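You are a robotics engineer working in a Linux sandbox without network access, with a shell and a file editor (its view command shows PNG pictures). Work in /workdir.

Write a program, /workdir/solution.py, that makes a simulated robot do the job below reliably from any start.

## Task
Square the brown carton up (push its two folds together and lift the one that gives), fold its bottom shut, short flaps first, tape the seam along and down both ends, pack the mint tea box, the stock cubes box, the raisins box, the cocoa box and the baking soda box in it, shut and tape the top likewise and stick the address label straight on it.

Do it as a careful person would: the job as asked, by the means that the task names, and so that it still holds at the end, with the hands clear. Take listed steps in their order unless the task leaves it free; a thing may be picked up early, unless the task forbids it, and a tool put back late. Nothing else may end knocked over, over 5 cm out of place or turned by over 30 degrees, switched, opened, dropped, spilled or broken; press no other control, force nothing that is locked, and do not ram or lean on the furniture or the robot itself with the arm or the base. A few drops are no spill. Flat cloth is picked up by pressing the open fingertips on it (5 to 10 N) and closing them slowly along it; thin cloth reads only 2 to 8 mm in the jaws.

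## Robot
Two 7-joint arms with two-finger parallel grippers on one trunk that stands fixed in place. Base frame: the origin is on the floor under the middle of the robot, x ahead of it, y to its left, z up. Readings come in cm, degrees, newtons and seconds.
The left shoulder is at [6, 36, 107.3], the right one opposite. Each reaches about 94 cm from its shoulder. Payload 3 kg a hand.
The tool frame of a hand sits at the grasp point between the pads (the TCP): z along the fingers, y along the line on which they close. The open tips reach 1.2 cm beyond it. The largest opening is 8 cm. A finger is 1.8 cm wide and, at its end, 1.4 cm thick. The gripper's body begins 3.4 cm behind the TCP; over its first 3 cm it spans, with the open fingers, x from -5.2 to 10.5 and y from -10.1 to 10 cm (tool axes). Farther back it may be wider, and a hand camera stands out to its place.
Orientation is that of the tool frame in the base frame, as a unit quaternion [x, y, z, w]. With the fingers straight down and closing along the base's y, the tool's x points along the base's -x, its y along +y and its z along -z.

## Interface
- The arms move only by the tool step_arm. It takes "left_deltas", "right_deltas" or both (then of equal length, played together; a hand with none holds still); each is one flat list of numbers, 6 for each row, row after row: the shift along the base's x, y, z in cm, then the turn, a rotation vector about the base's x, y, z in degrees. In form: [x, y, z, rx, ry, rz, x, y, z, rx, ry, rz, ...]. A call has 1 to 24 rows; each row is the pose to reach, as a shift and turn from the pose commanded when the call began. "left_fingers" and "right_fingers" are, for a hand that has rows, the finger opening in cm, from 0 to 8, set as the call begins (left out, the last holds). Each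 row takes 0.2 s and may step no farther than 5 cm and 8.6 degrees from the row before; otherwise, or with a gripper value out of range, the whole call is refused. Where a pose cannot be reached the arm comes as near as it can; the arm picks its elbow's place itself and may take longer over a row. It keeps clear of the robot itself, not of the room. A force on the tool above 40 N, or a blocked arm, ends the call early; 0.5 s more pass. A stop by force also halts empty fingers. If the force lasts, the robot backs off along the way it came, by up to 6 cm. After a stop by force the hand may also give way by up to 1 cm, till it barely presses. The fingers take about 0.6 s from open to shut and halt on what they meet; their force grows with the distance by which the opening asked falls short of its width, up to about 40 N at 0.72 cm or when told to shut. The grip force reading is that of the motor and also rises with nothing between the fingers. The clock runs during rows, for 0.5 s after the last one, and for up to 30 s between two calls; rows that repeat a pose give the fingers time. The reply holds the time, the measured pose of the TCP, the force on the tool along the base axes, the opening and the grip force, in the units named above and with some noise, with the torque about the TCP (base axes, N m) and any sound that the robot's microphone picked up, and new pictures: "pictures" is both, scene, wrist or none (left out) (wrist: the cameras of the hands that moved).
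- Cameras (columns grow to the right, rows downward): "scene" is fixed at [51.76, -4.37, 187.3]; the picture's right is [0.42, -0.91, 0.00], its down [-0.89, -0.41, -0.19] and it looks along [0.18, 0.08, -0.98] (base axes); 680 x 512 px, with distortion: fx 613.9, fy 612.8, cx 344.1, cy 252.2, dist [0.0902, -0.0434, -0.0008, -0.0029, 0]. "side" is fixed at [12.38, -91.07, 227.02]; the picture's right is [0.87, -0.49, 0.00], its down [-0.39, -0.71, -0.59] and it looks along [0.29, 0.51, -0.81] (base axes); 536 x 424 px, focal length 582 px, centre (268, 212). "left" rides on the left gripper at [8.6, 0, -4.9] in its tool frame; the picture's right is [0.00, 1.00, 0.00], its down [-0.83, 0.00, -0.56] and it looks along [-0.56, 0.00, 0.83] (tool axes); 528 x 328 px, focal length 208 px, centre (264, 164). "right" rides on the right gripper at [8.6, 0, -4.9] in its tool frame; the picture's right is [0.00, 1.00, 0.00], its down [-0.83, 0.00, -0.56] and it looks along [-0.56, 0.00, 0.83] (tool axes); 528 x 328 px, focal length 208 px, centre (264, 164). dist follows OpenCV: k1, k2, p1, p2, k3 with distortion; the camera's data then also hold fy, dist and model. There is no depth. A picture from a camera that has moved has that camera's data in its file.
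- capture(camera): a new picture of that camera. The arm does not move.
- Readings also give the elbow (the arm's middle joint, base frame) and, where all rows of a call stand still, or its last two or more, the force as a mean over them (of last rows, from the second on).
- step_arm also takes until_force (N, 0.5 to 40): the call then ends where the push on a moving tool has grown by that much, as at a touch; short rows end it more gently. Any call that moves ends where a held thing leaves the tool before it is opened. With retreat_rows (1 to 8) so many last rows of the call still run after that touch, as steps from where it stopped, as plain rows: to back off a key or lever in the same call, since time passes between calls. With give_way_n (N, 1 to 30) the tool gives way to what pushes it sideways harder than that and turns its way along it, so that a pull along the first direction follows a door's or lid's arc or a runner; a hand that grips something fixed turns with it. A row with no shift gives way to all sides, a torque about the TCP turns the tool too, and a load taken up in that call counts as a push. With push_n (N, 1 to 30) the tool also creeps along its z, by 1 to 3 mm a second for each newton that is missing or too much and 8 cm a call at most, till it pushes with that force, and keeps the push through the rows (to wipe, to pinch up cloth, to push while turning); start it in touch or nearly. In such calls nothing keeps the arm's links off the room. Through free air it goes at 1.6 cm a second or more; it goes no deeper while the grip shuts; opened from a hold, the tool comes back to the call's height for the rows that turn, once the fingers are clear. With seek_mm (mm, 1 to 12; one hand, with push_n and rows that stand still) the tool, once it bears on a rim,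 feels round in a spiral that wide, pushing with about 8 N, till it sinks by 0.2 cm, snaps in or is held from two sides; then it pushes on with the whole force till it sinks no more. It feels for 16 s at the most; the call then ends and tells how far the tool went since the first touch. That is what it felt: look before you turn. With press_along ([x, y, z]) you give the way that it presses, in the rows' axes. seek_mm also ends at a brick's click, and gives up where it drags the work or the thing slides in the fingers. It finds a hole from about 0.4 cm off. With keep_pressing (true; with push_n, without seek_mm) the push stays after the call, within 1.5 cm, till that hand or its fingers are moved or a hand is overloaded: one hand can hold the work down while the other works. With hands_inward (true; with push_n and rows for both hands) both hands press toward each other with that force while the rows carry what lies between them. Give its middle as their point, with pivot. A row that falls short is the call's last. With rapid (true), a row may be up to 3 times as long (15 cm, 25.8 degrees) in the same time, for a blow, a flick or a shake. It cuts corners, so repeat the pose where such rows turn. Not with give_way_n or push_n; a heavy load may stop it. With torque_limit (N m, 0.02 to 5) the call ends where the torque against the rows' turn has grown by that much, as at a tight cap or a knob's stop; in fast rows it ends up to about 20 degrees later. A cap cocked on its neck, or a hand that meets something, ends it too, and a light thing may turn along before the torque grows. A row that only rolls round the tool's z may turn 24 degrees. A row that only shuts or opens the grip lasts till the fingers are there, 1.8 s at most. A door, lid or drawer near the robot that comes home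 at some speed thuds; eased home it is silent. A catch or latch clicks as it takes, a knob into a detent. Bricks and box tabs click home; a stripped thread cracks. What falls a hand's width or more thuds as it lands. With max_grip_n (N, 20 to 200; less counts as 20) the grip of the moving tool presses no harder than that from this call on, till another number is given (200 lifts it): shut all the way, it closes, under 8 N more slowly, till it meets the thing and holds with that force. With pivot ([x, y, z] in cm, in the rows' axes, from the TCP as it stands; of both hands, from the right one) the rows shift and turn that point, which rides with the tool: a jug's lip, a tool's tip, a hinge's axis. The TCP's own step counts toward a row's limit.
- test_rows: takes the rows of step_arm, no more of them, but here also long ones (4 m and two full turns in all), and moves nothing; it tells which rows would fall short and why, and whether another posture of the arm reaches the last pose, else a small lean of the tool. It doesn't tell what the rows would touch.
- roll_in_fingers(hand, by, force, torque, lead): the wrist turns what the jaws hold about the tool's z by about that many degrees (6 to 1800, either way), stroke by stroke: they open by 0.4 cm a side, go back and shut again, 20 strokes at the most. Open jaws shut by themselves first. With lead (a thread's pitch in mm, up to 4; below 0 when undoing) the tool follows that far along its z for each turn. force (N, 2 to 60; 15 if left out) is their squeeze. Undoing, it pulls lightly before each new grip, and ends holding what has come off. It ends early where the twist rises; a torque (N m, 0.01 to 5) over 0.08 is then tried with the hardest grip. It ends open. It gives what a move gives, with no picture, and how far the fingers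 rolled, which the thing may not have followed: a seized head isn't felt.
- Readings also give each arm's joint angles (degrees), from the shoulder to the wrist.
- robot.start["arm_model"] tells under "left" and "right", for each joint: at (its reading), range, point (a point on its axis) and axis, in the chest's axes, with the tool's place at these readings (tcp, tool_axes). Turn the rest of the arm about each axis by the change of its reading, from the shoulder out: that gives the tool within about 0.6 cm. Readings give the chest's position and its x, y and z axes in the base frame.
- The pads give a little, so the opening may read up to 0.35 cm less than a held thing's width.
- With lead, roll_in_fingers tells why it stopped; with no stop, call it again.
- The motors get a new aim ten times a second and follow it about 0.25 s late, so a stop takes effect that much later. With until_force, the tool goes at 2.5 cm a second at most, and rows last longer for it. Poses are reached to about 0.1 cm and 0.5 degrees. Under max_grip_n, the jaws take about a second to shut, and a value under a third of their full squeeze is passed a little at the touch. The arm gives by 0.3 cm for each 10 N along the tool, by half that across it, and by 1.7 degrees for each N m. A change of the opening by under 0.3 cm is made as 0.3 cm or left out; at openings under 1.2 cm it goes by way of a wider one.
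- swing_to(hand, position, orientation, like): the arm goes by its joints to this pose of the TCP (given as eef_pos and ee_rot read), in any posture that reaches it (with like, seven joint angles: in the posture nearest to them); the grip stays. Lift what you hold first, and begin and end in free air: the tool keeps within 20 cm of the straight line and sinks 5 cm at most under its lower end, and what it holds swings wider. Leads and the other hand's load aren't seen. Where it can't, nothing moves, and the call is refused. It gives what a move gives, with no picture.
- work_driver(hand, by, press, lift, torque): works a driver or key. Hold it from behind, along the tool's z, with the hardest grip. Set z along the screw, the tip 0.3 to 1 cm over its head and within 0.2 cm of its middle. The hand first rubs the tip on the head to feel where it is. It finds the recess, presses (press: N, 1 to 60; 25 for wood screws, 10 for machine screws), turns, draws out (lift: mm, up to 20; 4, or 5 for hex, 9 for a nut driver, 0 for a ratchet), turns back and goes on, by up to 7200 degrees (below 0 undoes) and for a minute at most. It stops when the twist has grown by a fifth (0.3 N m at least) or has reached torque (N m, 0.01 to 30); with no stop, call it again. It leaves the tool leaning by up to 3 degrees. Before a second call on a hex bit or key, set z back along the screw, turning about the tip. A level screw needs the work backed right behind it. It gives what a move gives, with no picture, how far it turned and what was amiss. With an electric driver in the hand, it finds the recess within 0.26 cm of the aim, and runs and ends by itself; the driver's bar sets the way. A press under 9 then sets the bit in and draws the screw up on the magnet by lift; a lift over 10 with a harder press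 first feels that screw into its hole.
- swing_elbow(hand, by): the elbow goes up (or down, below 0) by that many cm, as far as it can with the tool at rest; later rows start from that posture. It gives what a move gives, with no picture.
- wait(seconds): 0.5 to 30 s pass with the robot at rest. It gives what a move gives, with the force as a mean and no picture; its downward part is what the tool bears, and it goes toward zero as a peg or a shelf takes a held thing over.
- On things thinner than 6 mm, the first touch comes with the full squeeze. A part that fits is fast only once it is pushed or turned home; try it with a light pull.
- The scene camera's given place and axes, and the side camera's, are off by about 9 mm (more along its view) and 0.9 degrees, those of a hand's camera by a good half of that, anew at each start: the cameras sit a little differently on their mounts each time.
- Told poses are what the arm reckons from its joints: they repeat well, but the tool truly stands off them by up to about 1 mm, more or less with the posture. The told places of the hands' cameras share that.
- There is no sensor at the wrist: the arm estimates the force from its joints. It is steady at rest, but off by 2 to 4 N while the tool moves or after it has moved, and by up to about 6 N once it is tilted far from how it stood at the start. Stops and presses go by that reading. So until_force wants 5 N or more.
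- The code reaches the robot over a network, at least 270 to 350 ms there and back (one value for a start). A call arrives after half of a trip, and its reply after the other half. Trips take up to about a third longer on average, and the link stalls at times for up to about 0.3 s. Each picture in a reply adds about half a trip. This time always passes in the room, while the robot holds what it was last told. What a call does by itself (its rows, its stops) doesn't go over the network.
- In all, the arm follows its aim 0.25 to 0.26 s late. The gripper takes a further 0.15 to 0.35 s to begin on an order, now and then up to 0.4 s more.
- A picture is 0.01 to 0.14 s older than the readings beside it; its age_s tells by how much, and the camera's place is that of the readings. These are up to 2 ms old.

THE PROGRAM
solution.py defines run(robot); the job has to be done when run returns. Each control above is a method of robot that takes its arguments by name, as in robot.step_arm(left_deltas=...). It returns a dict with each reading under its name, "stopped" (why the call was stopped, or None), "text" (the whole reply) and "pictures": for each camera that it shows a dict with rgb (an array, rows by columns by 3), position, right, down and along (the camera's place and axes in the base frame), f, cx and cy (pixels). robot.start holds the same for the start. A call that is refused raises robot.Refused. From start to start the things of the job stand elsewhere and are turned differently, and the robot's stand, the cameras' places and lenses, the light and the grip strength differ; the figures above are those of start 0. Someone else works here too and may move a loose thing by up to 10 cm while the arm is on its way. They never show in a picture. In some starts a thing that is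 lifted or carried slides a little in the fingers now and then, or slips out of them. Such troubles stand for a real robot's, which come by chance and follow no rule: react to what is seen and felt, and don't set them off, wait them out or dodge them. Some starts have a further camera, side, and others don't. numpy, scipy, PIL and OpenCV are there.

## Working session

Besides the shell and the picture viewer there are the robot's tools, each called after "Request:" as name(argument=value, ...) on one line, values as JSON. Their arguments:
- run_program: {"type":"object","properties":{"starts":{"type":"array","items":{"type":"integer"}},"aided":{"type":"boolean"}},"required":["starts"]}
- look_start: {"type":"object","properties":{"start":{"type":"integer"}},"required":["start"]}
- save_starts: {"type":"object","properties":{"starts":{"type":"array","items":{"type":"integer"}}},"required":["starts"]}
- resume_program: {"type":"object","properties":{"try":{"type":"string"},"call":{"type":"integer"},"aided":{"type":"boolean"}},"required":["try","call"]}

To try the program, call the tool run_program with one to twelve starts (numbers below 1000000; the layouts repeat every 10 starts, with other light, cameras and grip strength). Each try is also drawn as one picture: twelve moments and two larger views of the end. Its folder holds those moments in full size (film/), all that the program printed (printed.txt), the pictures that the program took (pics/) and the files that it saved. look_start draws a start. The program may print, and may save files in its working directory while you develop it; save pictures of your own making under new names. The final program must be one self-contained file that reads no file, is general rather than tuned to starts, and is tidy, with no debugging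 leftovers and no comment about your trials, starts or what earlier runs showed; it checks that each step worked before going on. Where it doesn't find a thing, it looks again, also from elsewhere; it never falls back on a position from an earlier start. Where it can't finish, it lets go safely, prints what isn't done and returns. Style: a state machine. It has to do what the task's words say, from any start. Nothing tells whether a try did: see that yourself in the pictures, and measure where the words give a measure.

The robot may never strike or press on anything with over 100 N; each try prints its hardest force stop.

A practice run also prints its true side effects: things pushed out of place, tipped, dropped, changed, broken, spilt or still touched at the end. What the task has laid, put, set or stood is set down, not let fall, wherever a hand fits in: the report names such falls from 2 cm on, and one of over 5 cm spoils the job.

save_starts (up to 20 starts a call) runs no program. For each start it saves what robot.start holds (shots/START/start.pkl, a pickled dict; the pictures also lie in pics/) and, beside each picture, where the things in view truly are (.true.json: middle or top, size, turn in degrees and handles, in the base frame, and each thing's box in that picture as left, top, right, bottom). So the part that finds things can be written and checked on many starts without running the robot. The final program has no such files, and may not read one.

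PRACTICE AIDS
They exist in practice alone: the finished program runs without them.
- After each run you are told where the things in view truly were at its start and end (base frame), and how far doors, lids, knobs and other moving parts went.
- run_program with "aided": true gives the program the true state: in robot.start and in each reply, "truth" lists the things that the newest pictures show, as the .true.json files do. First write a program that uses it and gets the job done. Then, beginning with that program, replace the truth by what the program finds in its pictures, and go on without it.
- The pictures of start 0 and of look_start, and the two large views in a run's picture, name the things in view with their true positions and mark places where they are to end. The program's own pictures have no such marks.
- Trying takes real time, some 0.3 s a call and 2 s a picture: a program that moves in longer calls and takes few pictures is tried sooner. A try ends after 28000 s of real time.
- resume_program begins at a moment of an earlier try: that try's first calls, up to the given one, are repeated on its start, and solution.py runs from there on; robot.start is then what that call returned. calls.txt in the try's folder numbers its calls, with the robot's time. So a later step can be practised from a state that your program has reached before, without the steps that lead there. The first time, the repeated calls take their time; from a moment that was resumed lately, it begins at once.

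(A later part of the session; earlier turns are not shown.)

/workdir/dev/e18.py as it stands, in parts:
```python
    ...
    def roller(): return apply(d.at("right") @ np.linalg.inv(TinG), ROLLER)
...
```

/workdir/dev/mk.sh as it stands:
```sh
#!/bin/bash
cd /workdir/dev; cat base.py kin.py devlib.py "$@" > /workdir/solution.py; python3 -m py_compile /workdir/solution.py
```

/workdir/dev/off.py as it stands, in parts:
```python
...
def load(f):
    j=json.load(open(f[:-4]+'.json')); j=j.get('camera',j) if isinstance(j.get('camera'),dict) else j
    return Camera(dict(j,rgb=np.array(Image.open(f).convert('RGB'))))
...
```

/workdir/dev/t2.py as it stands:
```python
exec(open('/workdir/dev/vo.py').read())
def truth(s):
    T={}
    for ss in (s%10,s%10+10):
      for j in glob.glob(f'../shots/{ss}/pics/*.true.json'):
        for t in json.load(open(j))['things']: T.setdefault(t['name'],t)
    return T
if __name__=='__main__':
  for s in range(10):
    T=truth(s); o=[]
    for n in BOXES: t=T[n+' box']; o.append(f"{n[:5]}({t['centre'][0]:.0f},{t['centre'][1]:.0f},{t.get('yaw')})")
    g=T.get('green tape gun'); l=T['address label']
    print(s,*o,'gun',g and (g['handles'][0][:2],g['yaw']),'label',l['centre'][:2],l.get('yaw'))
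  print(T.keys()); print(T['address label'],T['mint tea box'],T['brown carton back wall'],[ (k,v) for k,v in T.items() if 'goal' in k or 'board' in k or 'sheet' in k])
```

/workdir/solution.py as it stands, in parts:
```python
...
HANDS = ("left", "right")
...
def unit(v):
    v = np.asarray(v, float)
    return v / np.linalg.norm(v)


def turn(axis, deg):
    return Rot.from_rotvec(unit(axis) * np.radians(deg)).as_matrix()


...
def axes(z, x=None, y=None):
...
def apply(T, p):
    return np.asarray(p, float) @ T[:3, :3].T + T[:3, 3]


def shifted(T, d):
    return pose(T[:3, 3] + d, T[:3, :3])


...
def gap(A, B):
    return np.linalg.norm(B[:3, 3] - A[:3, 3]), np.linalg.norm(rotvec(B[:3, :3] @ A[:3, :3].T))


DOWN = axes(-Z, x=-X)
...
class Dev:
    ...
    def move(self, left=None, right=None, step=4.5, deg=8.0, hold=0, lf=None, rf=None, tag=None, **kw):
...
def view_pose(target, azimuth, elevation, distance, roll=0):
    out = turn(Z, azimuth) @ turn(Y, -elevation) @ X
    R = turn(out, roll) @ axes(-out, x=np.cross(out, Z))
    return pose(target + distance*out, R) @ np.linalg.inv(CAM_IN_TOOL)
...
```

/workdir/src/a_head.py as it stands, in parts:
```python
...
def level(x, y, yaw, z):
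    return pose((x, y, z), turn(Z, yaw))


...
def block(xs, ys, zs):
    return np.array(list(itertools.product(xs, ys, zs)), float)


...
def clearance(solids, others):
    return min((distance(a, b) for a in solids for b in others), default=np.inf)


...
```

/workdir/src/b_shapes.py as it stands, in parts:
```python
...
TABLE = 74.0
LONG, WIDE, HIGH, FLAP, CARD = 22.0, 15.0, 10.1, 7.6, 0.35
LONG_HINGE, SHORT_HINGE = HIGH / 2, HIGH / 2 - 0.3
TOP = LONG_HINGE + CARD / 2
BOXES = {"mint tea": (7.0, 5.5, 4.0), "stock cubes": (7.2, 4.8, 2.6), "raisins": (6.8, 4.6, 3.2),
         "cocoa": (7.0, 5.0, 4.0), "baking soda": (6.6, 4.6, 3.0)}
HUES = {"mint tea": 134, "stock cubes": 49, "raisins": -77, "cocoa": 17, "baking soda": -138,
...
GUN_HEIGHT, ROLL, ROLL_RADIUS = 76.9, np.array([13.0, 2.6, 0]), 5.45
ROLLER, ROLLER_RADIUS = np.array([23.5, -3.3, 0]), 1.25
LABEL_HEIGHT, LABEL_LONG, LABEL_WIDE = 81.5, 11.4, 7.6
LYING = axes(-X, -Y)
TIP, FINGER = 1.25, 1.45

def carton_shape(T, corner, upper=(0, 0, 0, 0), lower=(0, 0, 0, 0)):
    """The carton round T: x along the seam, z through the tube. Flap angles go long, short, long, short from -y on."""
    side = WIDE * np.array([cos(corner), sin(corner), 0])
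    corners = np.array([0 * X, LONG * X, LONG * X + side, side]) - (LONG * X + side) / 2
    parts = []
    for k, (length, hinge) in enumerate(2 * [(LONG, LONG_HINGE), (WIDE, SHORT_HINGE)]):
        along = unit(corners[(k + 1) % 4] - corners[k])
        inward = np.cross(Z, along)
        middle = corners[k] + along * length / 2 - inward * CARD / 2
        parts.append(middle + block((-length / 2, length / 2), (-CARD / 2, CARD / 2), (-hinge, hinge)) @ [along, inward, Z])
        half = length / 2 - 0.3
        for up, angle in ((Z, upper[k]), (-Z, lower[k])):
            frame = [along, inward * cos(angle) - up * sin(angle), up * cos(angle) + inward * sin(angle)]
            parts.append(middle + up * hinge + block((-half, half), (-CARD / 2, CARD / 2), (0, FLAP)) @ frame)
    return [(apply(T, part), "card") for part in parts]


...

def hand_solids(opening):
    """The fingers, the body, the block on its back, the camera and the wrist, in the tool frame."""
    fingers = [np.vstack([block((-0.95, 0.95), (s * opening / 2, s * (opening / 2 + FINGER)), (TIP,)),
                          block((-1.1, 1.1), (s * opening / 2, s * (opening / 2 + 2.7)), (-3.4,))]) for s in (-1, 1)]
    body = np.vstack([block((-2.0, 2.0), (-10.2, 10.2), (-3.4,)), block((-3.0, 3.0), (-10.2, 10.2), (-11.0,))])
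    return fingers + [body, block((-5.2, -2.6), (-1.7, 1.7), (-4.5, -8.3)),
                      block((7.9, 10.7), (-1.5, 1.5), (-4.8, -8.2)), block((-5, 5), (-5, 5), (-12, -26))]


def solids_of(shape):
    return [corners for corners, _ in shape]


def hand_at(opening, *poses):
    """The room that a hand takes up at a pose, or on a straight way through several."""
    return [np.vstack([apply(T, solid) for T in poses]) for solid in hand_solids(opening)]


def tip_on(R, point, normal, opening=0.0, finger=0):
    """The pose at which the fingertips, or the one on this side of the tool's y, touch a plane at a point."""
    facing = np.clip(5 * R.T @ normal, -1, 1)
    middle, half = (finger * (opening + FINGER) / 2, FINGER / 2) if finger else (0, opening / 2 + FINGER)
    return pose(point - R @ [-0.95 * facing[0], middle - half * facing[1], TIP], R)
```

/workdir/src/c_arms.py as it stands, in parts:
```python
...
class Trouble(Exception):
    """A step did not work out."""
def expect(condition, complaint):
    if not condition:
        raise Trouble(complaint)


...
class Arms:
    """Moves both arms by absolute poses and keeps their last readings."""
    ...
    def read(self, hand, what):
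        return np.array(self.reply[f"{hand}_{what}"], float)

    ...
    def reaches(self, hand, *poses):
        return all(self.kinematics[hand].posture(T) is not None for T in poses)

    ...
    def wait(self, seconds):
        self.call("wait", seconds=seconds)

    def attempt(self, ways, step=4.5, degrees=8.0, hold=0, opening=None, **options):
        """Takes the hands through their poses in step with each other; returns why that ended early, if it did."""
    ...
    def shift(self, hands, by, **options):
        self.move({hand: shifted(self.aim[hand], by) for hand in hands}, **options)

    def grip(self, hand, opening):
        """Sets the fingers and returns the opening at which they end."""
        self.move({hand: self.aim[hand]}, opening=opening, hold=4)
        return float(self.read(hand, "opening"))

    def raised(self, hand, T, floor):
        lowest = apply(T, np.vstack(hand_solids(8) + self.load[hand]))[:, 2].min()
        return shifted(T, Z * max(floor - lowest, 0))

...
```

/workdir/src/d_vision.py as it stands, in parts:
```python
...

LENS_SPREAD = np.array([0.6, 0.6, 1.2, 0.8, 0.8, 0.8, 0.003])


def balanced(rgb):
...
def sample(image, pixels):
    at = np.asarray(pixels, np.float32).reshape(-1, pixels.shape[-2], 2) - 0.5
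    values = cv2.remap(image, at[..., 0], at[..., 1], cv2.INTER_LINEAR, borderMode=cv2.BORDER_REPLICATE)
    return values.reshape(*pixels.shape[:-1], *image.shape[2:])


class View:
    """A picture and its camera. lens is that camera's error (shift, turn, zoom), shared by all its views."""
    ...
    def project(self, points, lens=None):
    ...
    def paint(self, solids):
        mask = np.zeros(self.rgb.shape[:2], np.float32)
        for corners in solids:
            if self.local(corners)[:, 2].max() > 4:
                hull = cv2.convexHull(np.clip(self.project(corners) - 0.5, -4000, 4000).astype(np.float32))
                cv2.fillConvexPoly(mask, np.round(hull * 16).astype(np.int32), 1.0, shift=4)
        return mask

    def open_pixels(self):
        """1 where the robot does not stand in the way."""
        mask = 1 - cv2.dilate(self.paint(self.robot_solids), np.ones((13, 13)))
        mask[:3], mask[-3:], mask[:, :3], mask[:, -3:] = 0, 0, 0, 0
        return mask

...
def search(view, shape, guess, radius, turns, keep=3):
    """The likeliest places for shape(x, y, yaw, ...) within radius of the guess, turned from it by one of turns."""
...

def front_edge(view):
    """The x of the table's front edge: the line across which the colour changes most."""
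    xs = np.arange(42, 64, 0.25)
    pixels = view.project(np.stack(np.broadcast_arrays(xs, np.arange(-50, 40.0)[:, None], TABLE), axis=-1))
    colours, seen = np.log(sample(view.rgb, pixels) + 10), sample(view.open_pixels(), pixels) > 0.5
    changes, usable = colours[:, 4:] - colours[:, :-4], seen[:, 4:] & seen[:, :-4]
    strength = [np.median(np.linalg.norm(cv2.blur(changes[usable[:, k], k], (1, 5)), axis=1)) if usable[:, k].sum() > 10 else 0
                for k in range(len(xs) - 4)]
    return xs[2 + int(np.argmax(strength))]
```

View /workdir/v/a.png

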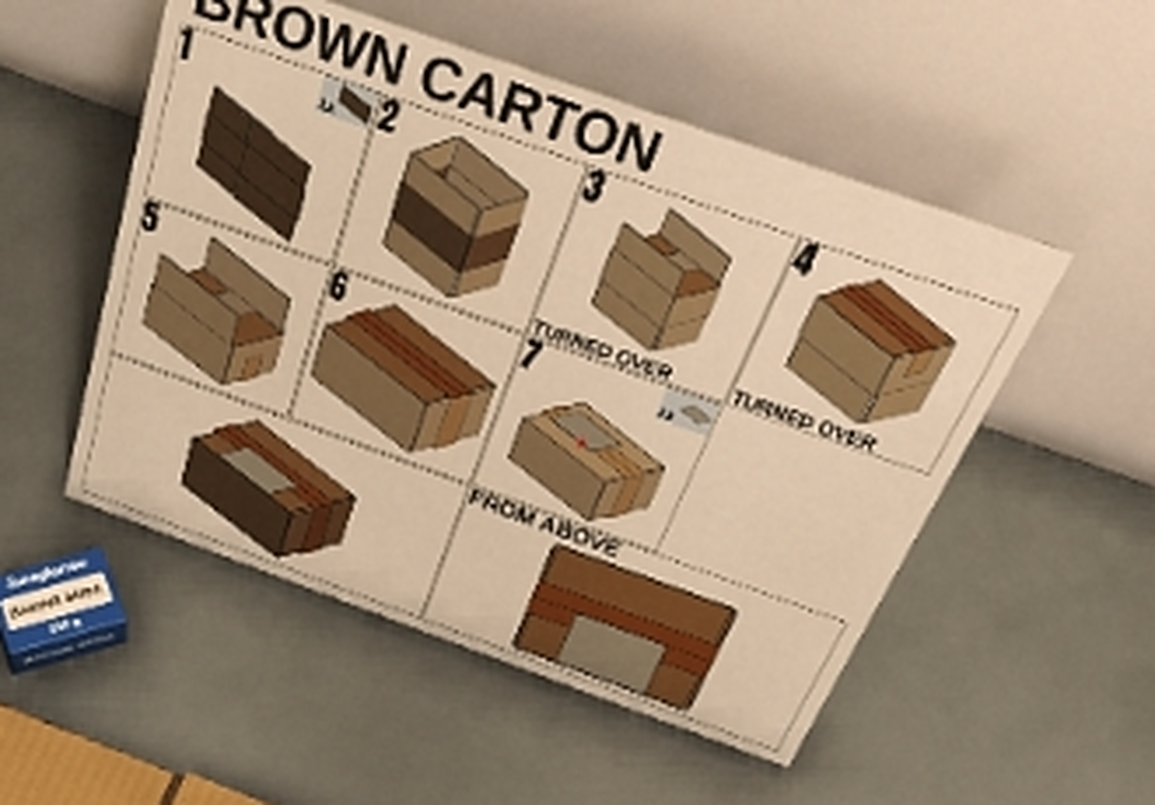

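```bash
cd /workdir/src; python3 - <<'E'
s=open('b_shapes.py').read()
a=s.index('def carton_shape'); b=s.index('def hand_solids')
new='''class Thing:
    """Something on the table. Its numbers begin with x, y and yaw; turns are the yaws to try when it is searched for."""
    turns = range(-45, 46, 5)

    def __init__(self, name, numbers, height):
        self.name, self.numbers, self.height = name, np.array(numbers, float), height
        self.spread = np.array([2.0, 2.0, 8.0])

    def pose(self, numbers=None):
        return level(*(self.numbers if numbers is None else numbers)[:3], self.height)

    def shape(self, numbers=None):
        numbers = self.numbers if numbers is None else numbers
        return placed(self.pose(numbers), self.parts(numbers))

    def solids(self, numbers=None):
        return solids_of(self.shape(numbers))


class Carton(Thing):
    """x runs along the seam and z through the tube. After the yaw come the angle at a corner and those of the four
    flaps at the z end: long, short, long, short from -y on. Without a height it lies on a long wall."""

    def __init__(self, numbers, height=None):
        super().__init__("carton", numbers, height)
        self.spread = np.array([3.0, 3.0, 5.0, 0.1, 0.1, 0.1, 0.1, 0.1])

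    def pose(self, numbers=None):
        x, y, yaw, corner = (self.numbers if numbers is None else numbers)[:4]
        if self.height:
            return level(x, y, yaw, self.height)
        return pose((x, y, TABLE + CARD + WIDE / 2 * sin(corner)), turn(Z, yaw) @ LYING)

    def parts(self, numbers):
        side = WIDE * np.array([cos(numbers[3]), sin(numbers[3]), 0])
        corners = np.array([0 * X, LONG * X, LONG * X + side, side]) - (LONG * X + side) / 2
        parts = []
        for k, (length, hinge) in enumerate(2 * [(LONG, LONG_HINGE), (WIDE, SHORT_HINGE)]):
            along = unit(corners[(k + 1) % 4] - corners[k])
            inward = np.cross(Z, along)
            middle = corners[k] + along * length / 2 - inward * CARD / 2
            parts.append(middle + centred(length, CARD, 2 * hinge) @ [along, inward, Z])
            for up, angle in ((Z, numbers[4 + k]), (-Z, 90 if self.height == UPRIGHT else 0)):
                frame = [along, inward * cos(angle) - up * sin(angle), up * cos(angle) + inward * sin(angle)]
                parts.append(middle + up * hinge + (centred(length - 0.6, CARD, FLAP) + Z * FLAP / 2) @ frame)
        return [(part, "card") for part in parts]


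class Box(Thing):
    turns = range(0, 180, 12)

    def __init__(self, name, numbers):
        self.size = np.array(BOXES[name])
        super().__init__(name, numbers, TABLE + self.size[2] / 2)

    def parts(self, _):
        return [(centred(*self.size), self.name)]


class Gun(Thing):
    """The tape gun round the middle of its handle, x toward the roller."""

    def __init__(self, numbers):
        super().__init__("tape gun", numbers, GUN_HEIGHT)

    def parts(self, _=None):
        rim = [ROLL + ROLL_RADIUS * np.array([cos(a), sin(a), 0]) + z * Z for a in range(0, 360, 12) for z in (-2.4, 2.4)]
        return [(np.array(rim), "roll"), (block((-5.9, 6.9), (-0.9, 0.9), (-1.6, 1.5)), "handle")]

    def solids(self, numbers=None):
        head = block((17, 24.8), (-4.6, 2), (-2.9, 2.9))
        return super().solids(numbers) + [apply(self.pose(numbers), head)]


class Label(Thing):
    """The label on its feeder, x along it and away from the end that stands out."""

    def __init__(self, numbers):
        super().__init__("label", numbers, LABEL_HEIGHT)

    def parts(self, _=None):
        return [(block((-LABEL_LONG / 2, LABEL_LONG / 2), (-LABEL_WIDE / 2, LABEL_WIDE / 2), (0,)), "white")]

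    def solids(self, numbers=None):
        return [apply(self.pose(numbers), block((-3.3, 8.5), (-6, 6), (-7.5, 0)))]


def placed(T, shape):
    return [(apply(T, corners), tint) for corners, tint in shape]


def centred(*size):
    return block(*[(-side / 2, side / 2) for side in size])


'''
s=s[:a]+new+s[b:]
s=s.replace("TOP = LONG_HINGE + CARD / 2\n","TOP = LONG_HINGE + CARD / 2\nBOTTOM_UP, UPRIGHT = TABLE + LONG_HINGE + FLAP, TABLE + TOP\n")
open('b_shapes.py','w').write(s)

s=open('d_vision.py').read()
a=s.index('def front_edge')
s=s[:a]+'''def locate(thing, views, radius):
    """Finds the thing where it was thought to be or else within radius of there, and says whether it did."""
    numbers, support = fit(thing.shape, thing.numbers, thing.spread, views)
    for view in views:
        if support > SURE:
            break
        for place, _ in search(view, thing.shape, thing.numbers, radius, thing.turns):
            found = fit(thing.shape, place, thing.spread, views)
            numbers, support = max((numbers, support), found, key=lambda fitted: fitted[1])
    if support > LIKELY:
        thing.numbers = numbers
    return support > LIKELY


def front_edge(view, things):
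    """The x of the table's front edge: the line across which the colour changes most."""
    xs = np.arange(42, 64, 0.25)
    pixels = view.project(np.stack(np.broadcast_arrays(xs, np.arange(-50, 40.0)[:, None], TABLE), axis=-1))
    bare = view.open_pixels() * (1 - cv2.dilate(view.paint([solid for thing in things for solid in thing.solids()]), np.ones((7, 7))))
    colours, seen = np.log(sample(view.rgb, pixels) + 10), sample(bare, pixels) > 0.5
    changes, usable = colours[:, 4:] - colours[:, :-4], seen[:, 4:] & seen[:, :-4]
    strength = [np.median(np.linalg.norm(cv2.blur(changes[usable[:, k], k], (1, 5)), axis=1)) if usable[:, k].sum() > 10 else 0
                for k in range(len(xs) - 4)]
    return xs[2 + int(np.argmax(strength))]

'''
s=s.replace("LENS_SPREAD = np.array([0.6, 0.6, 1.2, 0.8, 0.8, 0.8, 0.003])\n","LENS_SPREAD = np.array([0.6, 0.6, 1.2, 0.8, 0.8, 0.8, 0.003])\nLIKELY, SURE = 0.4, 0.65\n")
open('d_vision.py','w').write(s)
E
cat > e_job.py <<'E'

# ----------------------------------------------------------------------------------------------------------- the job

SEAM = -17
PACK_LEAN = 26
HOVER = 8
SPREAD_OPEN = (-48, -22, -48, -22)
TURN_OVER_POSTURES = {"left": [10, 25, 0, 112, 77, 56, -138], "right": [17, 30, 3, 103, 77, 52, -132]}


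def inward_of(flap):
    return turn(Z, 90 * flap) @ Y


def leaning(flap, lean, camera):
    """Fingers down with the camera to this side, and the wrist leant out over a flap's hinge."""
    return turn(np.cross(inward_of(flap), Z), lean) @ axes(-Z, camera)


def flap_contact(flap, angle, reach, face=1):
    """A point on a flap's outer (1) or inner (-1) face and the normal there, in the carton's frame."""
    inward = inward_of(flap)
    hinge = -inward * (WIDE, LONG)[flap % 2] / 2 + Z * (LONG_HINGE, SHORT_HINGE)[flap % 2]
    outside = Z * sin(angle) - inward * cos(angle)
    return hinge + reach * (inward * sin(angle) + Z * cos(angle)) + outside * CARD * (face > 0), face * outside


def level_slope(corner):
    """The slope of the lower long wall at which both folds of a half-opened carton are equally high."""
    return np.degrees(np.arctan2(WIDE * sin(corner), LONG + WIDE * cos(corner)))


def on_folds(corner, slope, squeeze, slide=0.0, sink=0.0, lean=(0, 0)):
    """Both hands on the folds of a carton that is being opened, in the frame of the flat carton on the table."""
    low = np.array([0, (WIDE - LONG) / 2 + slide, CARD - sink])
    out = Y * (0.3 * sin(corner / 2) - squeeze)
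    left = low + LONG * np.array([0, cos(slope), sin(slope)]) + out
    right = low + WIDE * np.array([0, -cos(corner - slope), sin(corner - slope)]) - out
    upright = {"left": axes(-Z, Y), "right": turn(Z, -70) @ DOWN}
    tilt = {"left": turn(X, -lean[0]), "right": turn(X, lean[1])}
    return {"left": pose(left + tilt["left"] @ [0, 0.9, 1.0], tilt["left"] @ upright["left"]),
            "right": pose(right + tilt["right"] @ [0, -1.32, 0.5], tilt["right"] @ upright["right"])}


def gun_at(x, height, tilt):
    """The tape gun with its roller over the seam, this high above the top; tilt 0 points it straight down."""
    R = axes(-Y, sin(tilt) * X - cos(tilt) * Z)
    return pose(np.array([x, 0, TOP + height]) - R @ ROLLER, R)


def on_long_walls(turned, squeeze, lift):
    """Both hands on the long walls of a carton that is being turned over, in the frame of its place on the table."""
    height = np.interp(turned, [0, 180], [11.0, 7.0]) + lift
    hands = {}
    for hand, side in SIDES.items():
        R = turn(Y, turned + 0) @ axes(-side * Y, -Z) @ turn(Y, np.interp(turned, [0, 180], [36, -30]))
        hands[hand] = tip_on(R, np.array([0, side * (WIDE / 2 + CARD - squeeze), height]), side * Y)
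    return hands


def ways_of(frame, stances):
    return {hand: [frame @ stance[hand] for stance in stances] for hand in stances[0]}


def goals_of(frame, stance):
    return {hand: frame @ T for hand, T in stance.items()}


class Job:
    """Each state is a method that does one step, checks it and returns the next state."""

    def __init__(self, robot):
        self.arms = Arms(robot)
        self.lenses = {camera: np.zeros(7) for camera in ("scene",) + HANDS}
        self.carton = Carton([70, 4, 0, 2, 0, 0, 0, 0])
        self.gun, self.label = Gun([66, -25, 0]), Label([66, -38, 0])
        self.boxes = [Box(name, [72, 30, 0]) for name in BOXES]
        self.packed = []
        self.edge = self.left_limit = self.spot = self.gun_in_hand = None

    # Looking

    def view(self, camera):
        picture = self.arms.robot.capture(camera=camera)["pictures"][camera]
        return View(picture, self.lenses[camera], self.arms.solids(forearms=camera == "scene"))

    def things(self):
        return [self.carton, self.gun, self.label] + self.boxes

    def obstacles(self, *but):
        return [solid for thing in self.things() if thing not in but for solid in thing.solids()]

    def floor(self):
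        """A height at which a hand passes over everything."""
        return np.vstack(self.obstacles())[:, 2].max() + 2.5

    def travel(self, goals, **options):
        self.arms.travel(goals, self.floor(), **options)

    def park(self, *hands):
        self.travel({hand: pose((36, 34 * SIDES[hand], 106), DOWN) for hand in hands or HANDS})

    def views_from(self, target, stations):
        """The views of hands that look at the target from these azimuths, elevations and distances."""
        goals = {}
        for hand, (azimuth, elevation, away) in stations.items():
            tries = (view_pose(target, azimuth + by * SIDES[hand], elevation - by / 4, away + by / 5) for by in range(0, 80, 10))
            goals[hand] = next((T for T in tries if self.arms.reaches(hand, T)), None)
        goals = {hand: self.arms.raised(hand, T, self.floor()) for hand, T in goals.items() if T is not None}
        self.travel(goals)
        return [self.view(hand) for hand in goals]

    def look_for(self, thing, views, hands, radius=14):
        """Finds a thing in these views, or else from above and from other sides."""
        if locate(thing, views, radius):
            return
        self.park()
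        views = [self.view("scene")]
        for station in (None, (160, 55, 34), (110, 45, 34)):
            if station:
                views += self.views_from(thing.pose()[:3, 3], {hand: (SIDES[hand] * station[0], *station[1:]) for hand in hands})
            if locate(thing, views[::-1], 28):
                return
        raise Trouble(f"the {thing.name} is not to be seen")

    def look_at_carton(self, corner=3.0, flaps=(6, 6, 6, 6)):
        """Measures the carton from both sides; corner and flaps say how far those angles may be from the expected."""
        self.carton.spread[3:] = corner, *flaps
        middle = self.carton.pose()[:3, 3]
        views = self.views_from(middle, {hand: (side * 120 + self.carton.numbers[2], 42, 36) for hand, side in SIDES.items()})
        self.look_for(self.carton, [self.view("scene")] + views, HANDS)

    def approach_carton(self, stance, **options):
        """Takes the hands to a stance at the carton and makes sure from there that the carton has stayed in its place."""
        self.travel(stance(), **options)
        if fit(self.carton.shape, self.carton.numbers, self.carton.spread / 20, [self.view("scene")], reaches=(3, 3))[1] < LIKELY:
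            self.look_at_carton()
            self.travel(stance(), **options)

    def flat_frame(self, numbers=None):
        return level(*(self.carton.numbers if numbers is None else numbers)[:3], TABLE)

    # Boxes

    def grasps(self, box, packing):
        """Poses of the left hand round a box, in its frame, with their openings. For packing it is taken by its ends."""
        for lean in (PACK_LEAN,) if packing else (0, 15, 28, 40, 50, -15):
            for quarter in (1, 3) if packing else range(4):
                R = turn(Z, 90 * quarter) @ turn(Y, -lean) @ axes(-Z, X)
                tips = turn(Z, 90 * quarter) @ [-0.6 * packing, 0, box.size[2] / 2 - min(1.8, box.size[2] - 1.3)]
                yield pose(tips - TIP * R[:, 2], R), min(box.size[1 - quarter % 2] + 2, 8)

    def can_take(self, T, opening, obstacles):
        above = shifted(T, Z * HOVER)
        return (apply(T, np.vstack(hand_solids(opening)))[:, 2].min() > TABLE + 0.4 and self.arms.reaches("left", T, above)
                and clearance(hand_at(opening, T, above), obstacles) > 0.5)

    def usable_grasps(self, box, packing, obstacles, numbers=None):
        return (grasp for grasp in self.grasps(box, packing) if self.can_take(box.pose(numbers) @ grasp[0], grasp[1], obstacles))

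    def pick(self, box, grasp, opening):
        """Looks at the box from just above and takes it, unless it turns out to stand elsewhere."""
        before = box.pose()
        self.travel({"left": shifted(before @ grasp, Z * HOVER)}, opening=opening)
        self.look_for(box, [self.view("left")], ["left"])
        if np.max(np.divide(gap(before, box.pose()), (1.5, 10))) > 1 or gap(self.arms.aim["left"], before @ grasp)[0] > HOVER + 1:
            return False
        T = box.pose() @ grasp
        self.arms.move({"left": [shifted(T, Z * 5), shifted(T, Z * 3)]}, step=2)
        self.arms.move({"left": T}, step=0.6, until_force=10)
        self.arms.load["left"] = [apply(np.linalg.inv(T), solid) for solid in box.solids()]
        width = np.abs(grasp[:3, 1]) @ box.size
        expect(abs(self.arms.grip("left", 0) - width) < 0.7, f"the {box.name} box is not in the fingers")
        self.arms.shift(["left"], Z * 5, step=2)
        return True

    def set_down(self, hand, T, opening):
        """Lowers what the hand holds until it stands, lets go of it and rises."""
        self.arms.move({hand: shifted(T, Z * 1.5)}, step=2)
        self.arms.attempt({hand: shifted(T, -Z * 0.8)}, step=0.2, until_force=7)
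        self.arms.grip(hand, opening)
        self.arms.load[hand] = []
        self.arms.shift([hand], Z * 5, step=2)

    def move_aside(self, box, keep_out):
        """Sets a box down clear of the solids to keep out of, and where the hand can take it for packing."""
        others, opened = self.obstacles(box), self.opened_carton().solids()
        later = self.obstacles(box, self.carton) + opened
        places = [np.array([x, y, 0]) for x in np.arange(self.edge + 6, 86, 2.0) for y in np.arange(self.left_limit, self.spot[1] + 18, -2.0)]
        places.sort(key=lambda place: np.hypot(*(place - box.numbers)[:2]) - 2 * min(place[1] - self.spot[1], 28))
        grasps = list(self.usable_grasps(box, False, others))
        expect(grasps, f"the {box.name} box cannot be reached")
        for room, place, yaw in itertools.product((3, 1), places, (0, 180, 45, -135, -45, 135, 90, -90)):
            numbers = place + [0, 0, yaw]
            if clearance(box.solids(numbers), others + keep_out) > room and any(self.usable_grasps(box, True, later, numbers)):
                for grasp, opening in grasps:
                    if self.can_take(box.pose(numbers) @ grasp, opening, others):
                        if self.pick(box, grasp, opening):
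                            self.travel({"left": shifted(box.pose(numbers) @ grasp, Z * 4)})
                            box.numbers = numbers
                            self.set_down("left", box.pose() @ grasp, opening)
                        return
        raise Trouble(f"there is no room for the {box.name} box")

    def opened_carton(self):
        return Carton([*self.spot, 90, *SPREAD_OPEN], UPRIGHT)

    def opening_room(self, numbers):
        """The room that the flat carton takes up on its way to this place, and the hands at its folds there."""
        frame, slab = self.flat_frame(numbers), centred(HIGH + 2 * FLAP, LONG + WIDE, 1.5) + Z * 0.75
        room = [np.vstack([apply(self.flat_frame(), slab), apply(frame, slab)])]
        for stance in (on_folds(2, 0, -1.2), on_folds(98, 0.5, 0, slide=-11, lean=(38, 8))):
            room += hand_at(4, frame @ stance["left"]) + hand_at(0, frame @ stance["right"])
        return room

    def opening_place(self):
        """The place for the flat carton that needs the least moving about."""
        here = self.carton.numbers[:3]
        fixed = self.gun.solids() + self.label.solids()
        places = [here] + [np.array([x, y, 0]) for x in np.arange(self.spot[0], 72, 2.0) for y in np.arange(-6, 20, 2.0)]
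        best, least = None, np.inf
        for place in sorted(places, key=lambda place: np.hypot(*(place - here)[:2])):
            cost = np.hypot(*(place - here)[:2]) + abs(place[2]) / 2
            if cost < least and abs(place[2]) < 10 and place[1] > -7:
                room = self.opening_room(place)
                if clearance(room[1:], fixed) > 0.6 and clearance(room[:1], fixed) >= min(1, clearance(self.opening_room(here)[:1], fixed) - 0.2):
                    cost += 12 * sum(clearance(box.solids(), room) < 1 for box in self.boxes)
                    best, least = (place, cost) if cost < least else (best, least)
        expect(best is not None, "there is no room to open the carton")
        return best

    # States

    def survey(self):
        """Finds the flat carton, sets the cameras right by it, and finds everything else."""
        for lens in self.lenses.values():
            lens[:] = 0
        self.arms.travel({hand: pose((36, 34 * side, 106), DOWN) for hand, side in SIDES.items()}, 100, opening=8)
        views = [self.view("scene")]
        places = search(views[0], self.carton.shape, self.carton.numbers, 25, self.carton.turns)
        if places:
            self.carton.numbers = places[0][0]
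        middle = self.carton.pose()[:3, 3]
        for left, right in (((170, 50, 36), (-95, 36, 38)), ((95, 36, 38), (-170, 50, 36)), ((125, 66, 30), (-125, 66, 34))):
            views += self.views_from(middle, {"left": left, "right": right})
        if not places:
            self.look_for(self.carton, views[::-1], HANDS, radius=25)
        self.carton.numbers, support = fit(self.carton.shape, self.carton.numbers, self.carton.spread, views,
                                           list(self.lenses.values()), reaches=(20, 20, 14, 14, 9, 9, 6, 4, 3, 3))
        expect(support > SURE, "the views of the flat carton do not agree")
        for thing in self.things()[1:]:
            self.look_for(thing, views[:1], ["left" if thing in self.boxes else "right"], radius=27)
        self.edge = front_edge(views[0], self.things())
        self.left_limit = max(box.numbers[1] for box in self.boxes)
        self.spot = np.array([max(min(self.edge + 13, 64), self.edge + 9), max(self.gun.numbers[1] + 22, -1), SEAM])
        return self.make_room

    def make_room(self):
        """Moves the boxes aside that stand in the carton's way, or that the open carton would hide."""
        for _ in range(2 * len(self.boxes)):
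            work = apply(level(*self.spot, TABLE), block((-16, 20), (-13, 14), (0, 20)))
            keep_out = self.opening_room(self.opening_place()) + [work]
            hidden = self.opened_carton().solids()
            in_the_way = [box for box in self.boxes if clearance(box.solids(), keep_out) < 1 or not any(self.usable_grasps(box, False, hidden))]
            if not in_the_way:
                return self.slide_flat
            self.move_aside(max(in_the_way, key=lambda box: any(self.usable_grasps(box, False, self.obstacles(box)))), keep_out)
        raise Trouble("boxes are still in the way")

    def slide_flat(self):
        """Slides the flat carton to where both hands get at its folds."""
        place = self.opening_place()
        if np.array_equal(place, self.carton.numbers[:3]):
            return self.square_up

        def stance(numbers, height):
            return goals_of(self.flat_frame(numbers), {hand: pose((-2, 11.5 * side, height + 2.2 - 0.1 * side), axes(-Z, side * Y))
                                                       for hand, side in SIDES.items()})

        self.approach_carton(lambda: stance(self.carton.numbers, 8), opening=0)
        start = self.carton.numbers[:3]
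        self.arms.move(stance(start, 1.4), step=2)
        self.arms.move(stance(start, 0), step=0.5, hold=2)
        self.arms.move(ways_of(np.eye(4), [stance(start + share * (place - start), 0) for share in (0.25, 0.5, 0.75, 1)]), step=1, degrees=2)
        self.arms.shift(HANDS, Z * 6)
        self.carton.numbers[:3] = place
        self.look_at_carton(corner=0.1, flaps=(0.1,) * 4)
        return self.make_room

    def square_up(self):
        """Pushes the folds together, lifts the left one, bends the carton past square and lays it on a long wall."""
        self.approach_carton(lambda: goals_of(shifted(self.flat_frame(), Z * 8), on_folds(2, 0, -1.2)), opening={"left": 4, "right": 0})
        frame = self.flat_frame()

        def opened(corner):
            return on_folds(corner, max(13, level_slope(corner)), squeeze=np.interp(corner, [15, 40], [0.6, 0.1]),
                            slide=np.interp(corner, [40, 125], [0, -11]), sink=np.interp(corner, [20, 50], [0, 0.8]),
                            lean=(np.interp(corner, [50, 125], [0, 38]), np.interp(corner, [50, 125], [0, 18])))

        def laid(share):
            corner = 102 - 4 * share
            hands = on_folds(corner, level_slope(corner) * (1 - share) + 0.5 * share, 0.2, -11, 0.8 * (1 - share), (38, 18 - 10 * share))
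            return {"left": shifted(hands["left"], Z * max(2.3 - hands["left"][2, 3], 0)), "right": shifted(hands["right"], -Z * 0.8 * share)}

        gently = dict(step=1.2, degrees=4)
        self.arms.move(goals_of(frame, on_folds(2, 0, -1.2)), step=2.5)
        self.arms.move(goals_of(frame, on_folds(2, 0, 0.6)), hold=2, **gently)
        self.arms.move(ways_of(frame, [on_folds(2 + slope, slope, 0.6) for slope in (0.5, 1, 2, 3, 5, 7, 9, 11, 13)]), **gently)
        self.arms.move(ways_of(frame, [opened(corner) for corner in range(18, 133, 3)]), **gently)
        self.arms.wait(12)
        self.arms.move(ways_of(frame, [opened(132) | on_folds(corner, level_slope(corner), 0.2, -11, 0.8, (38, 18)) for corner in range(126, 101, -6)]
                               + [laid(share) for share in np.linspace(0, 1, 12)[1:]]), hold=2, **gently)
        self.arms.shift(["right"], frame[:3, :3] @ [0, -4, 1], step=1.5)
        self.arms.shift(["left"], frame[:3, :3] @ [0, 2, 4], step=1.5)
        self.carton.numbers[:4] = *apply(frame, [0, -3.5, 0])[:2], self.carton.numbers[2], 90
        self.look_at_carton(corner=12)
        expect(abs(self.carton.numbers[3] - 90) < 15, "the carton is not square")
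        return self.stand_up

    def stand_up(self):
        """Takes the lying carton by a flap and stands it on its place, bottom up."""
        def grasp():
            x, y, _ = WIDE / 2 * np.array([cos(self.carton.numbers[3]), sin(self.carton.numbers[3]), 0])
            return pose((x, y + CARD / 2, 10.3), axes(-Z, X))

        self.park("left")
        self.approach_carton(lambda: {"right": self.carton.pose() @ shifted(grasp(), Z * 6)}, opening=3.5)
        lying, held = self.carton.pose(), grasp()
        self.arms.move({"right": lying @ held}, step=2)
        expect(0.05 < self.arms.grip("right", 0) < 0.7, "the flap is not in the fingers")

        def at(x, y, height, pitch, yaw):
            return pose((x, y, height), turn(Z, yaw) @ turn(Y, pitch) @ LYING) @ held

        x, y, _ = self.spot
        near = min(x, 62)
        self.arms.shift(["right"], Z * 6, step=1.5)
        self.arms.move({"right": [at(near, y, 89, 0, 0), at(near, y, 90.5, 30, 0), at(near, y, 90.5, 60, 0), at(near, y, 89, 90, 0)]}, step=2, degrees=6)
        self.arms.move({"right": [at(near + share * (x - near), y, 88.5, 90, share * (SEAM - 90)) for share in (0.25, 0.5, 0.75, 1)]}, degrees=6)
        self.arms.move({"right": at(x, y, BOTTOM_UP - 0.05, 90, SEAM - 90)}, step=0.5, hold=2)
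        self.arms.grip("right", 3.5)
        self.arms.shift(["right"], Z * 6)
        self.carton = Carton([*self.spot, self.carton.numbers[3], 0, 0, 0, 0], BOTTOM_UP)
        self.look_at_carton(corner=6)
        return self.fold_short_flaps

    def fold_short_flaps(self):
        """Bends both short flaps well past level and holds them there, so that they stay about level."""
        def stance(angle, back=0.0):
            hands = {}
            for hand, flap in (("right", 1), ("left", 3)):
                point, normal = flap_contact(flap, angle, np.interp(angle, [0, 45, 90, 135], [5.5, 5.0, 3.8, 3.9]))
                for lean in range(15, -41, -5):
                    R = leaning(flap, lean, SIDES[hand] * Y)
                    hands[hand] = self.carton.pose() @ tip_on(R, point + back * normal, normal, 8, np.sign(R[:, 1] @ inward_of(flap)))
                    if self.arms.reaches(hand, hands[hand]):
                        break
            return hands

        first = min(self.carton.numbers[5], self.carton.numbers[7], 0)
        self.approach_carton(lambda: {hand: shifted(T, Z * 5) for hand, T in stance(first, 2).items()}, opening=8)
        self.arms.move(stance(first, 2), step=2.5)
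        self.arms.move(ways_of(np.eye(4), [stance(angle) for angle in [*np.arange(first, 152, 10), 156, 161]]), step=1.5, degrees=5)
        self.arms.wait(8)
        self.arms.move(ways_of(np.eye(4), [stance(angle) for angle in range(150, 79, -10)]), step=1.5, degrees=5)
        self.arms.shift(HANDS, Z * 6)
        self.carton.numbers[[5, 7]] = 95
        self.look_at_carton()
        return self.fold_long_flaps

    def fold_long_flaps(self):
        """Folds both long flaps shut and holds them there, so that they stay more than half shut."""
        def stance(angle, back=0.0):
            hands = {}
            for hand, flap in (("right", 0), ("left", 2)):
                point, normal = flap_contact(flap, angle, 4.5)
                hands[hand] = self.carton.pose() @ tip_on(leaning(flap, 35, -inward_of(flap)), point + back * normal, normal, 6)
            return hands

        first = min(self.carton.numbers[4], self.carton.numbers[6], 0)
        self.approach_carton(lambda: {hand: shifted(T, Z * 7) for hand, T in stance(first, 3).items()}, opening=6)
        self.arms.move(stance(first, 3), step=2.5)
        self.arms.move(ways_of(np.eye(4), [stance(angle) for angle in [*np.arange(first, 91, 10), 95]]), step=1.5, hold=2)
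        self.arms.wait(5)
        self.arms.move({hand: shifted(self.arms.aim[hand], self.carton.pose()[:3, :3] @ [0, 5 * side, 9]) for hand, side in SIDES.items()}, step=2)
        self.carton.numbers[[4, 6]] = 52
        self.look_at_carton(flaps=(15, 0.1, 15, 0.1))
        expect(min(self.carton.numbers[[4, 6]]) > 40, "the long flaps stand too far open")
        return None

    def run(self, state=None):
        state = state or self.survey
        while state:
            state = state()


def run(robot):
    Job(robot).run()
E
cat > ../dev/hook.py <<'E'

# ---- development only
import pickle, base64, time, traceback, zlib
np.set_printoptions(precision=1, suppress=True, linewidth=200)
class Proxy:
    def __init__(self, robot, calls=0):
        self.r, self.calls, self.start, self.Refused, self.truth = robot, calls, robot.start, robot.Refused, {}
        self.log = open("log.txt", "w")
    def __getattr__(self, name):
        f = getattr(self.r, name)
        def g(**kw):
            try: out = f(**kw)
            except self.Refused as e:
                self.calls += 1; self.log.write(f"#{self.calls} {name} REFUSED {e}\n"); raise
            self.calls += 1
            for t in out.get("truth", []) or []: self.truth[t["name"]] = t
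            s = f"#{self.calls} {name} " + " ".join(f"{k}={v}" for k, v in kw.items() if "deltas" not in k and k not in ("position", "orientation", "like"))
            if name != "capture":
                s += f" t={out['clock']}"
                for h in HANDS:
                    if h + "_deltas" in kw or kw.get("hand") == h or name == "wait":
                        s += f" |{h[0]} n={len(kw.get(h + '_deltas', [])) // 6} p={np.array(out[h+'_eef_pos'])} F={np.array(out[h+'_wrist_force'])} M={np.round(out[h+'_moment'],2).tolist()} o={out[h+'_opening']} q={np.round(out[h+'_joint angles']).astype(int).tolist()}"
                s += " " + " ; ".join(l[:200] for l in out["text"].split("\n") if l and not l.startswith(("clock", "left_", "right_", "chest", "left joints", "right joints")))
            self.log.write(s + "\n"); self.log.flush()
            return out
        return g
_view = Job.view
def view(self, camera):
    P = self.arms.robot
    picture = P.capture(camera=camera)["pictures"][camera]
    solids = self.arms.solids(forearms=camera == "scene")
    pickle.dump(dict(picture=picture, camera=camera, solids=solids, lens=self.lenses[camera].copy(), truth=dict(P.truth), job=frozen(self)), open(f"view_{P.calls:03d}.pkl", "wb"))
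    return View(picture, self.lenses[camera], solids)
Job.view = view
_fit = fit
def fit(shape, guess, spread, views, *a, **k):
    out = _fit(shape, guess, spread, views, *a, **k)
    if PROXY: PROXY.log.write(f"    fit {getattr(getattr(shape, '__self__', None), 'name', '?')} {len(views)} views {np.array(guess)} -> {out[0]} {out[1]:.2f}\n")
    return out
def frozen(o):
    if isinstance(o, (Job, Thing, Arms, Kinematics)):
        return ("obj", type(o).__name__, {k: frozen(v) for k, v in o.__dict__.items() if k not in ("robot", "reply")})
    if isinstance(o, list): return [frozen(v) for v in o]
    if isinstance(o, dict): return {k: frozen(v) for k, v in o.items()}
    return o
def thawed(o):
    if isinstance(o, tuple) and len(o) == 3 and isinstance(o[0], str) and o[0] == "obj":
        t = object.__new__(globals()[o[1]]); t.__dict__.update({k: thawed(v) for k, v in o[2].items()}); return t
    if isinstance(o, list): return [thawed(v) for v in o]
    if isinstance(o, dict): return {k: thawed(v) for k, v in o.items()}
    return o
PROXY = None
class Halt(BaseException): pass
def watch(name):
    method = getattr(Job, name)
    def state(self):
        P = self.arms.robot
        pickle.dump((name, P.calls, frozen(self)), open(f"state_{P.calls:03d}_{name}.pkl", "wb"))
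        if name in STOP and P.calls > FIRST: raise Halt
        P.log.write(f"== {name}\n"); t0 = time.process_time()
        try:
            return method(self)
        except Trouble as e:
            P.log.write(f"!! {e}\n"); raise
        finally:
            flaps = {"".join(w[0] for w in n.split()[2:]): round(t["now"]) for n, t in P.truth.items() if "now" in t and "carton" in n}
            P.log.write(f"   carton {self.carton.numbers} {flaps} cpu {time.process_time() - t0:.1f}\n")
            if VERBOSE: print(name, f"#{P.calls} t={self.arms.reply['clock']:.0f}", self.carton.numbers)
    state.__name__, state.__doc__ = name, method.__doc__
    setattr(Job, name, state)
for _name in STATES_: watch(_name)
def run(robot):
    global PROXY, FIRST
    if RESUME:
        name, FIRST, job = pickle.loads(zlib.decompress(base64.b64decode(RESUME)))
        PROXY = Proxy(robot, FIRST); job = thawed(job)
        job.arms.robot, job.arms.reply = PROXY, robot.start
        if "clock" not in robot.start: job.arms.reply = robot.wait(seconds=0.5); PROXY.calls += 1
        name = START or name
    else:
        PROXY = Proxy(robot); job, name, FIRST = Job(PROXY), "survey", 0
    exec(PATCH)
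    try: job.run(getattr(job, name))
    except Halt: print("halted")
    except Exception: print(traceback.format_exc()[-900:])
E
cat > ../dev/build.py <<'E'
#!/usr/bin/env python3
"""build.py [final] | [resume=run:call] [stop=a,b] [start=name] [patch=code] [quiet]"""
import sys,glob,re,base64,zlib,py_compile
src=''.join(open(f).read() for f in sorted(glob.glob('/workdir/src/[a-z]_*.py')))
o=dict(a.split('=',1) if '=' in a else (a,1) for a in sys.argv[1:])
if 'final' not in o:
    states=re.findall(r'    def (\w+)\(self\):',src[src.index('    # States'):])
    res=''
    if 'resume' in o:
        run,call=o['resume'].split(':')
        f=sorted(glob.glob(f'/workdir/runs/{run}*/state_{int(call):03d}_*.pkl') if call.isdigit() else glob.glob(f'/workdir/runs/{run}*/state_*_{call}.pkl'))[-1]
        print(f); res=base64.b64encode(zlib.compress(open(f,'rb').read())).decode()
    src+=f"\nSTATES_={states!r}\nRESUME={res!r}\nSTOP={o.get('stop','').split(',')!r}\nSTART={o.get('start')!r}\nPATCH={o.get('patch','')!r}\nVERBOSE={'quiet' not in o}\n"+open('/workdir/dev/hook.py').read()
open('/workdir/solution.py','w').write(src); py_compile.compile('/workdir/solution.py',doraise=True)
E
chmod +x ../dev/build.py; ../dev/build.py; cd ../dev; cat > t4.py <<'E'
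exec(open('/workdir/dev/vo.py').read())
exec(open('/workdir/dev/t2.py').read().split("if __name__")[0].split("\n",1)[1])
FLAT=[(70.85,1.9,-13),(71,8,0),(70.45,-9,20),(71,13,0),(65,8.6,-4),(71,3,0),(65.8,4.2,8),(69.9,3.6,12),(71,3,0),(71,-2,0)]
EDGE=[55,51.5,58,51.5,51.5,51.5,51.5,54,51.5,51.5]
S=pickle.load(open('/workdir/shots/0/start.pkl','rb'))
class R: start=S
def job_of(s):
    T=truth(s); J=Job(R); J.carton.numbers[:3]=FLAT[s]; J.edge=EDGE[s]
    for b in J.boxes: t=T[b.name+' box']; b.numbers=np.array([*t['centre'][:2],t['yaw']])
    g=T.get('green tape gun',dict(handles=[[66,-24.5]],yaw=-3)); J.gun.numbers=np.array([*g['handles'][0][:2],g['yaw']])
    l=T['address label']; J.label.numbers=np.array([*l['centre'][:2],l['yaw']+90])
    J.left_limit=max(b.numbers[1] for b in J.boxes)
    J.spot=np.array([max(min(J.edge + 13, 64), J.edge + 9), max(J.gun.numbers[1] + 22, -1), SEAM])
    J.travel=lambda *a,**k: None; J.set_down=lambda *a,**k: print('      ->',J.last.numbers)
    def pick(box,grasp,opening): J.last=box; print('   pick',box.name,box.numbers,'tilt',round(np.degrees(np.arccos(-grasp[2,2]))),opening); return True
    J.pick=pick
    return J
if __name__=='__main__':
  for s in range(10):
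    J=job_of(s); t0=time.time(); print(s,'spot',J.spot,'flat',J.carton.numbers[:3])
    try:
        J.make_room(); print('   open at',J.opening_place(),round(time.time()-t0,1))
    except Trouble as e: print('   TROUBLE',e)
E
python3 t4.py
```

```text
0 spot [ 64  -1 -17] flat [ 70.85   1.9  -13.  ]
   open at [66.  2.  0.] 0.4
1 spot [ 64.    4.3 -17. ] flat [71.  8.  0.]
   pick mint tea [ 83.2  30.3 168. ] tilt 0 8
      -> [73.5 45.1 90. ]
   pick raisins [ 69.4  36.4 167. ] tilt 0 8
      -> [59.5 37.1  0. ]
   open at [66. 12.  0.] 4.0
2 spot [ 67  -1 -17] flat [70.45 -9.   20.  ]
   pick stock cubes [63.5 16.4 -5. ] tilt 0 8
      -> [64.  22.9  0. ]
   open at [71. -6.  0.] 1.7
3 spot [ 64.    5.8 -17. ] flat [71. 13.  0.]
   pick mint tea [  57.7   35.3 -165. ] tilt 0 7.5
      -> [73.5 50.3  0. ]
   open at [64. 12.  0.] 1.7
4 spot [ 64.    0.8 -17. ] flat [65.   8.6 -4. ]
   pick raisins [84.2  9.3 16. ] tilt 15 6.6
      -> [81.5 31.8  0. ]
   open at [64.  8.  0.] 1.2
5 spot [ 64  -1 -17] flat [71.  3.  0.]
   open at [64.  2.  0.] 0.3
6 spot [ 64  -1 -17] flat [65.8  4.2  8. ]
   pick mint tea [ 60.7  31.1 122. ] tilt 0 7.5
      -> [81.5 37.6 90. ]
   open at [64.  4.  0.] 1.6
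7 spot [ 64  -1 -17] flat [69.9  3.6 12. ]
   open at [70.  4.  0.] 0.4
8 spot [ 64.   -0.9 -17. ] flat [71.  3.  0.]
   pick mint tea [ 67.2  27.9 135. ] tilt 0 8
      -> [59.5 39.6  0. ]
   pick baking soda [55.1 16.6 72. ] tilt 0 8
      -> [79.5 33.6  0. ]
   open at [70.  6.  0.] 2.9
9 spot [ 64  -1 -17] flat [71. -2.  0.]
   open at [68.  0.  0.] 0.3
```

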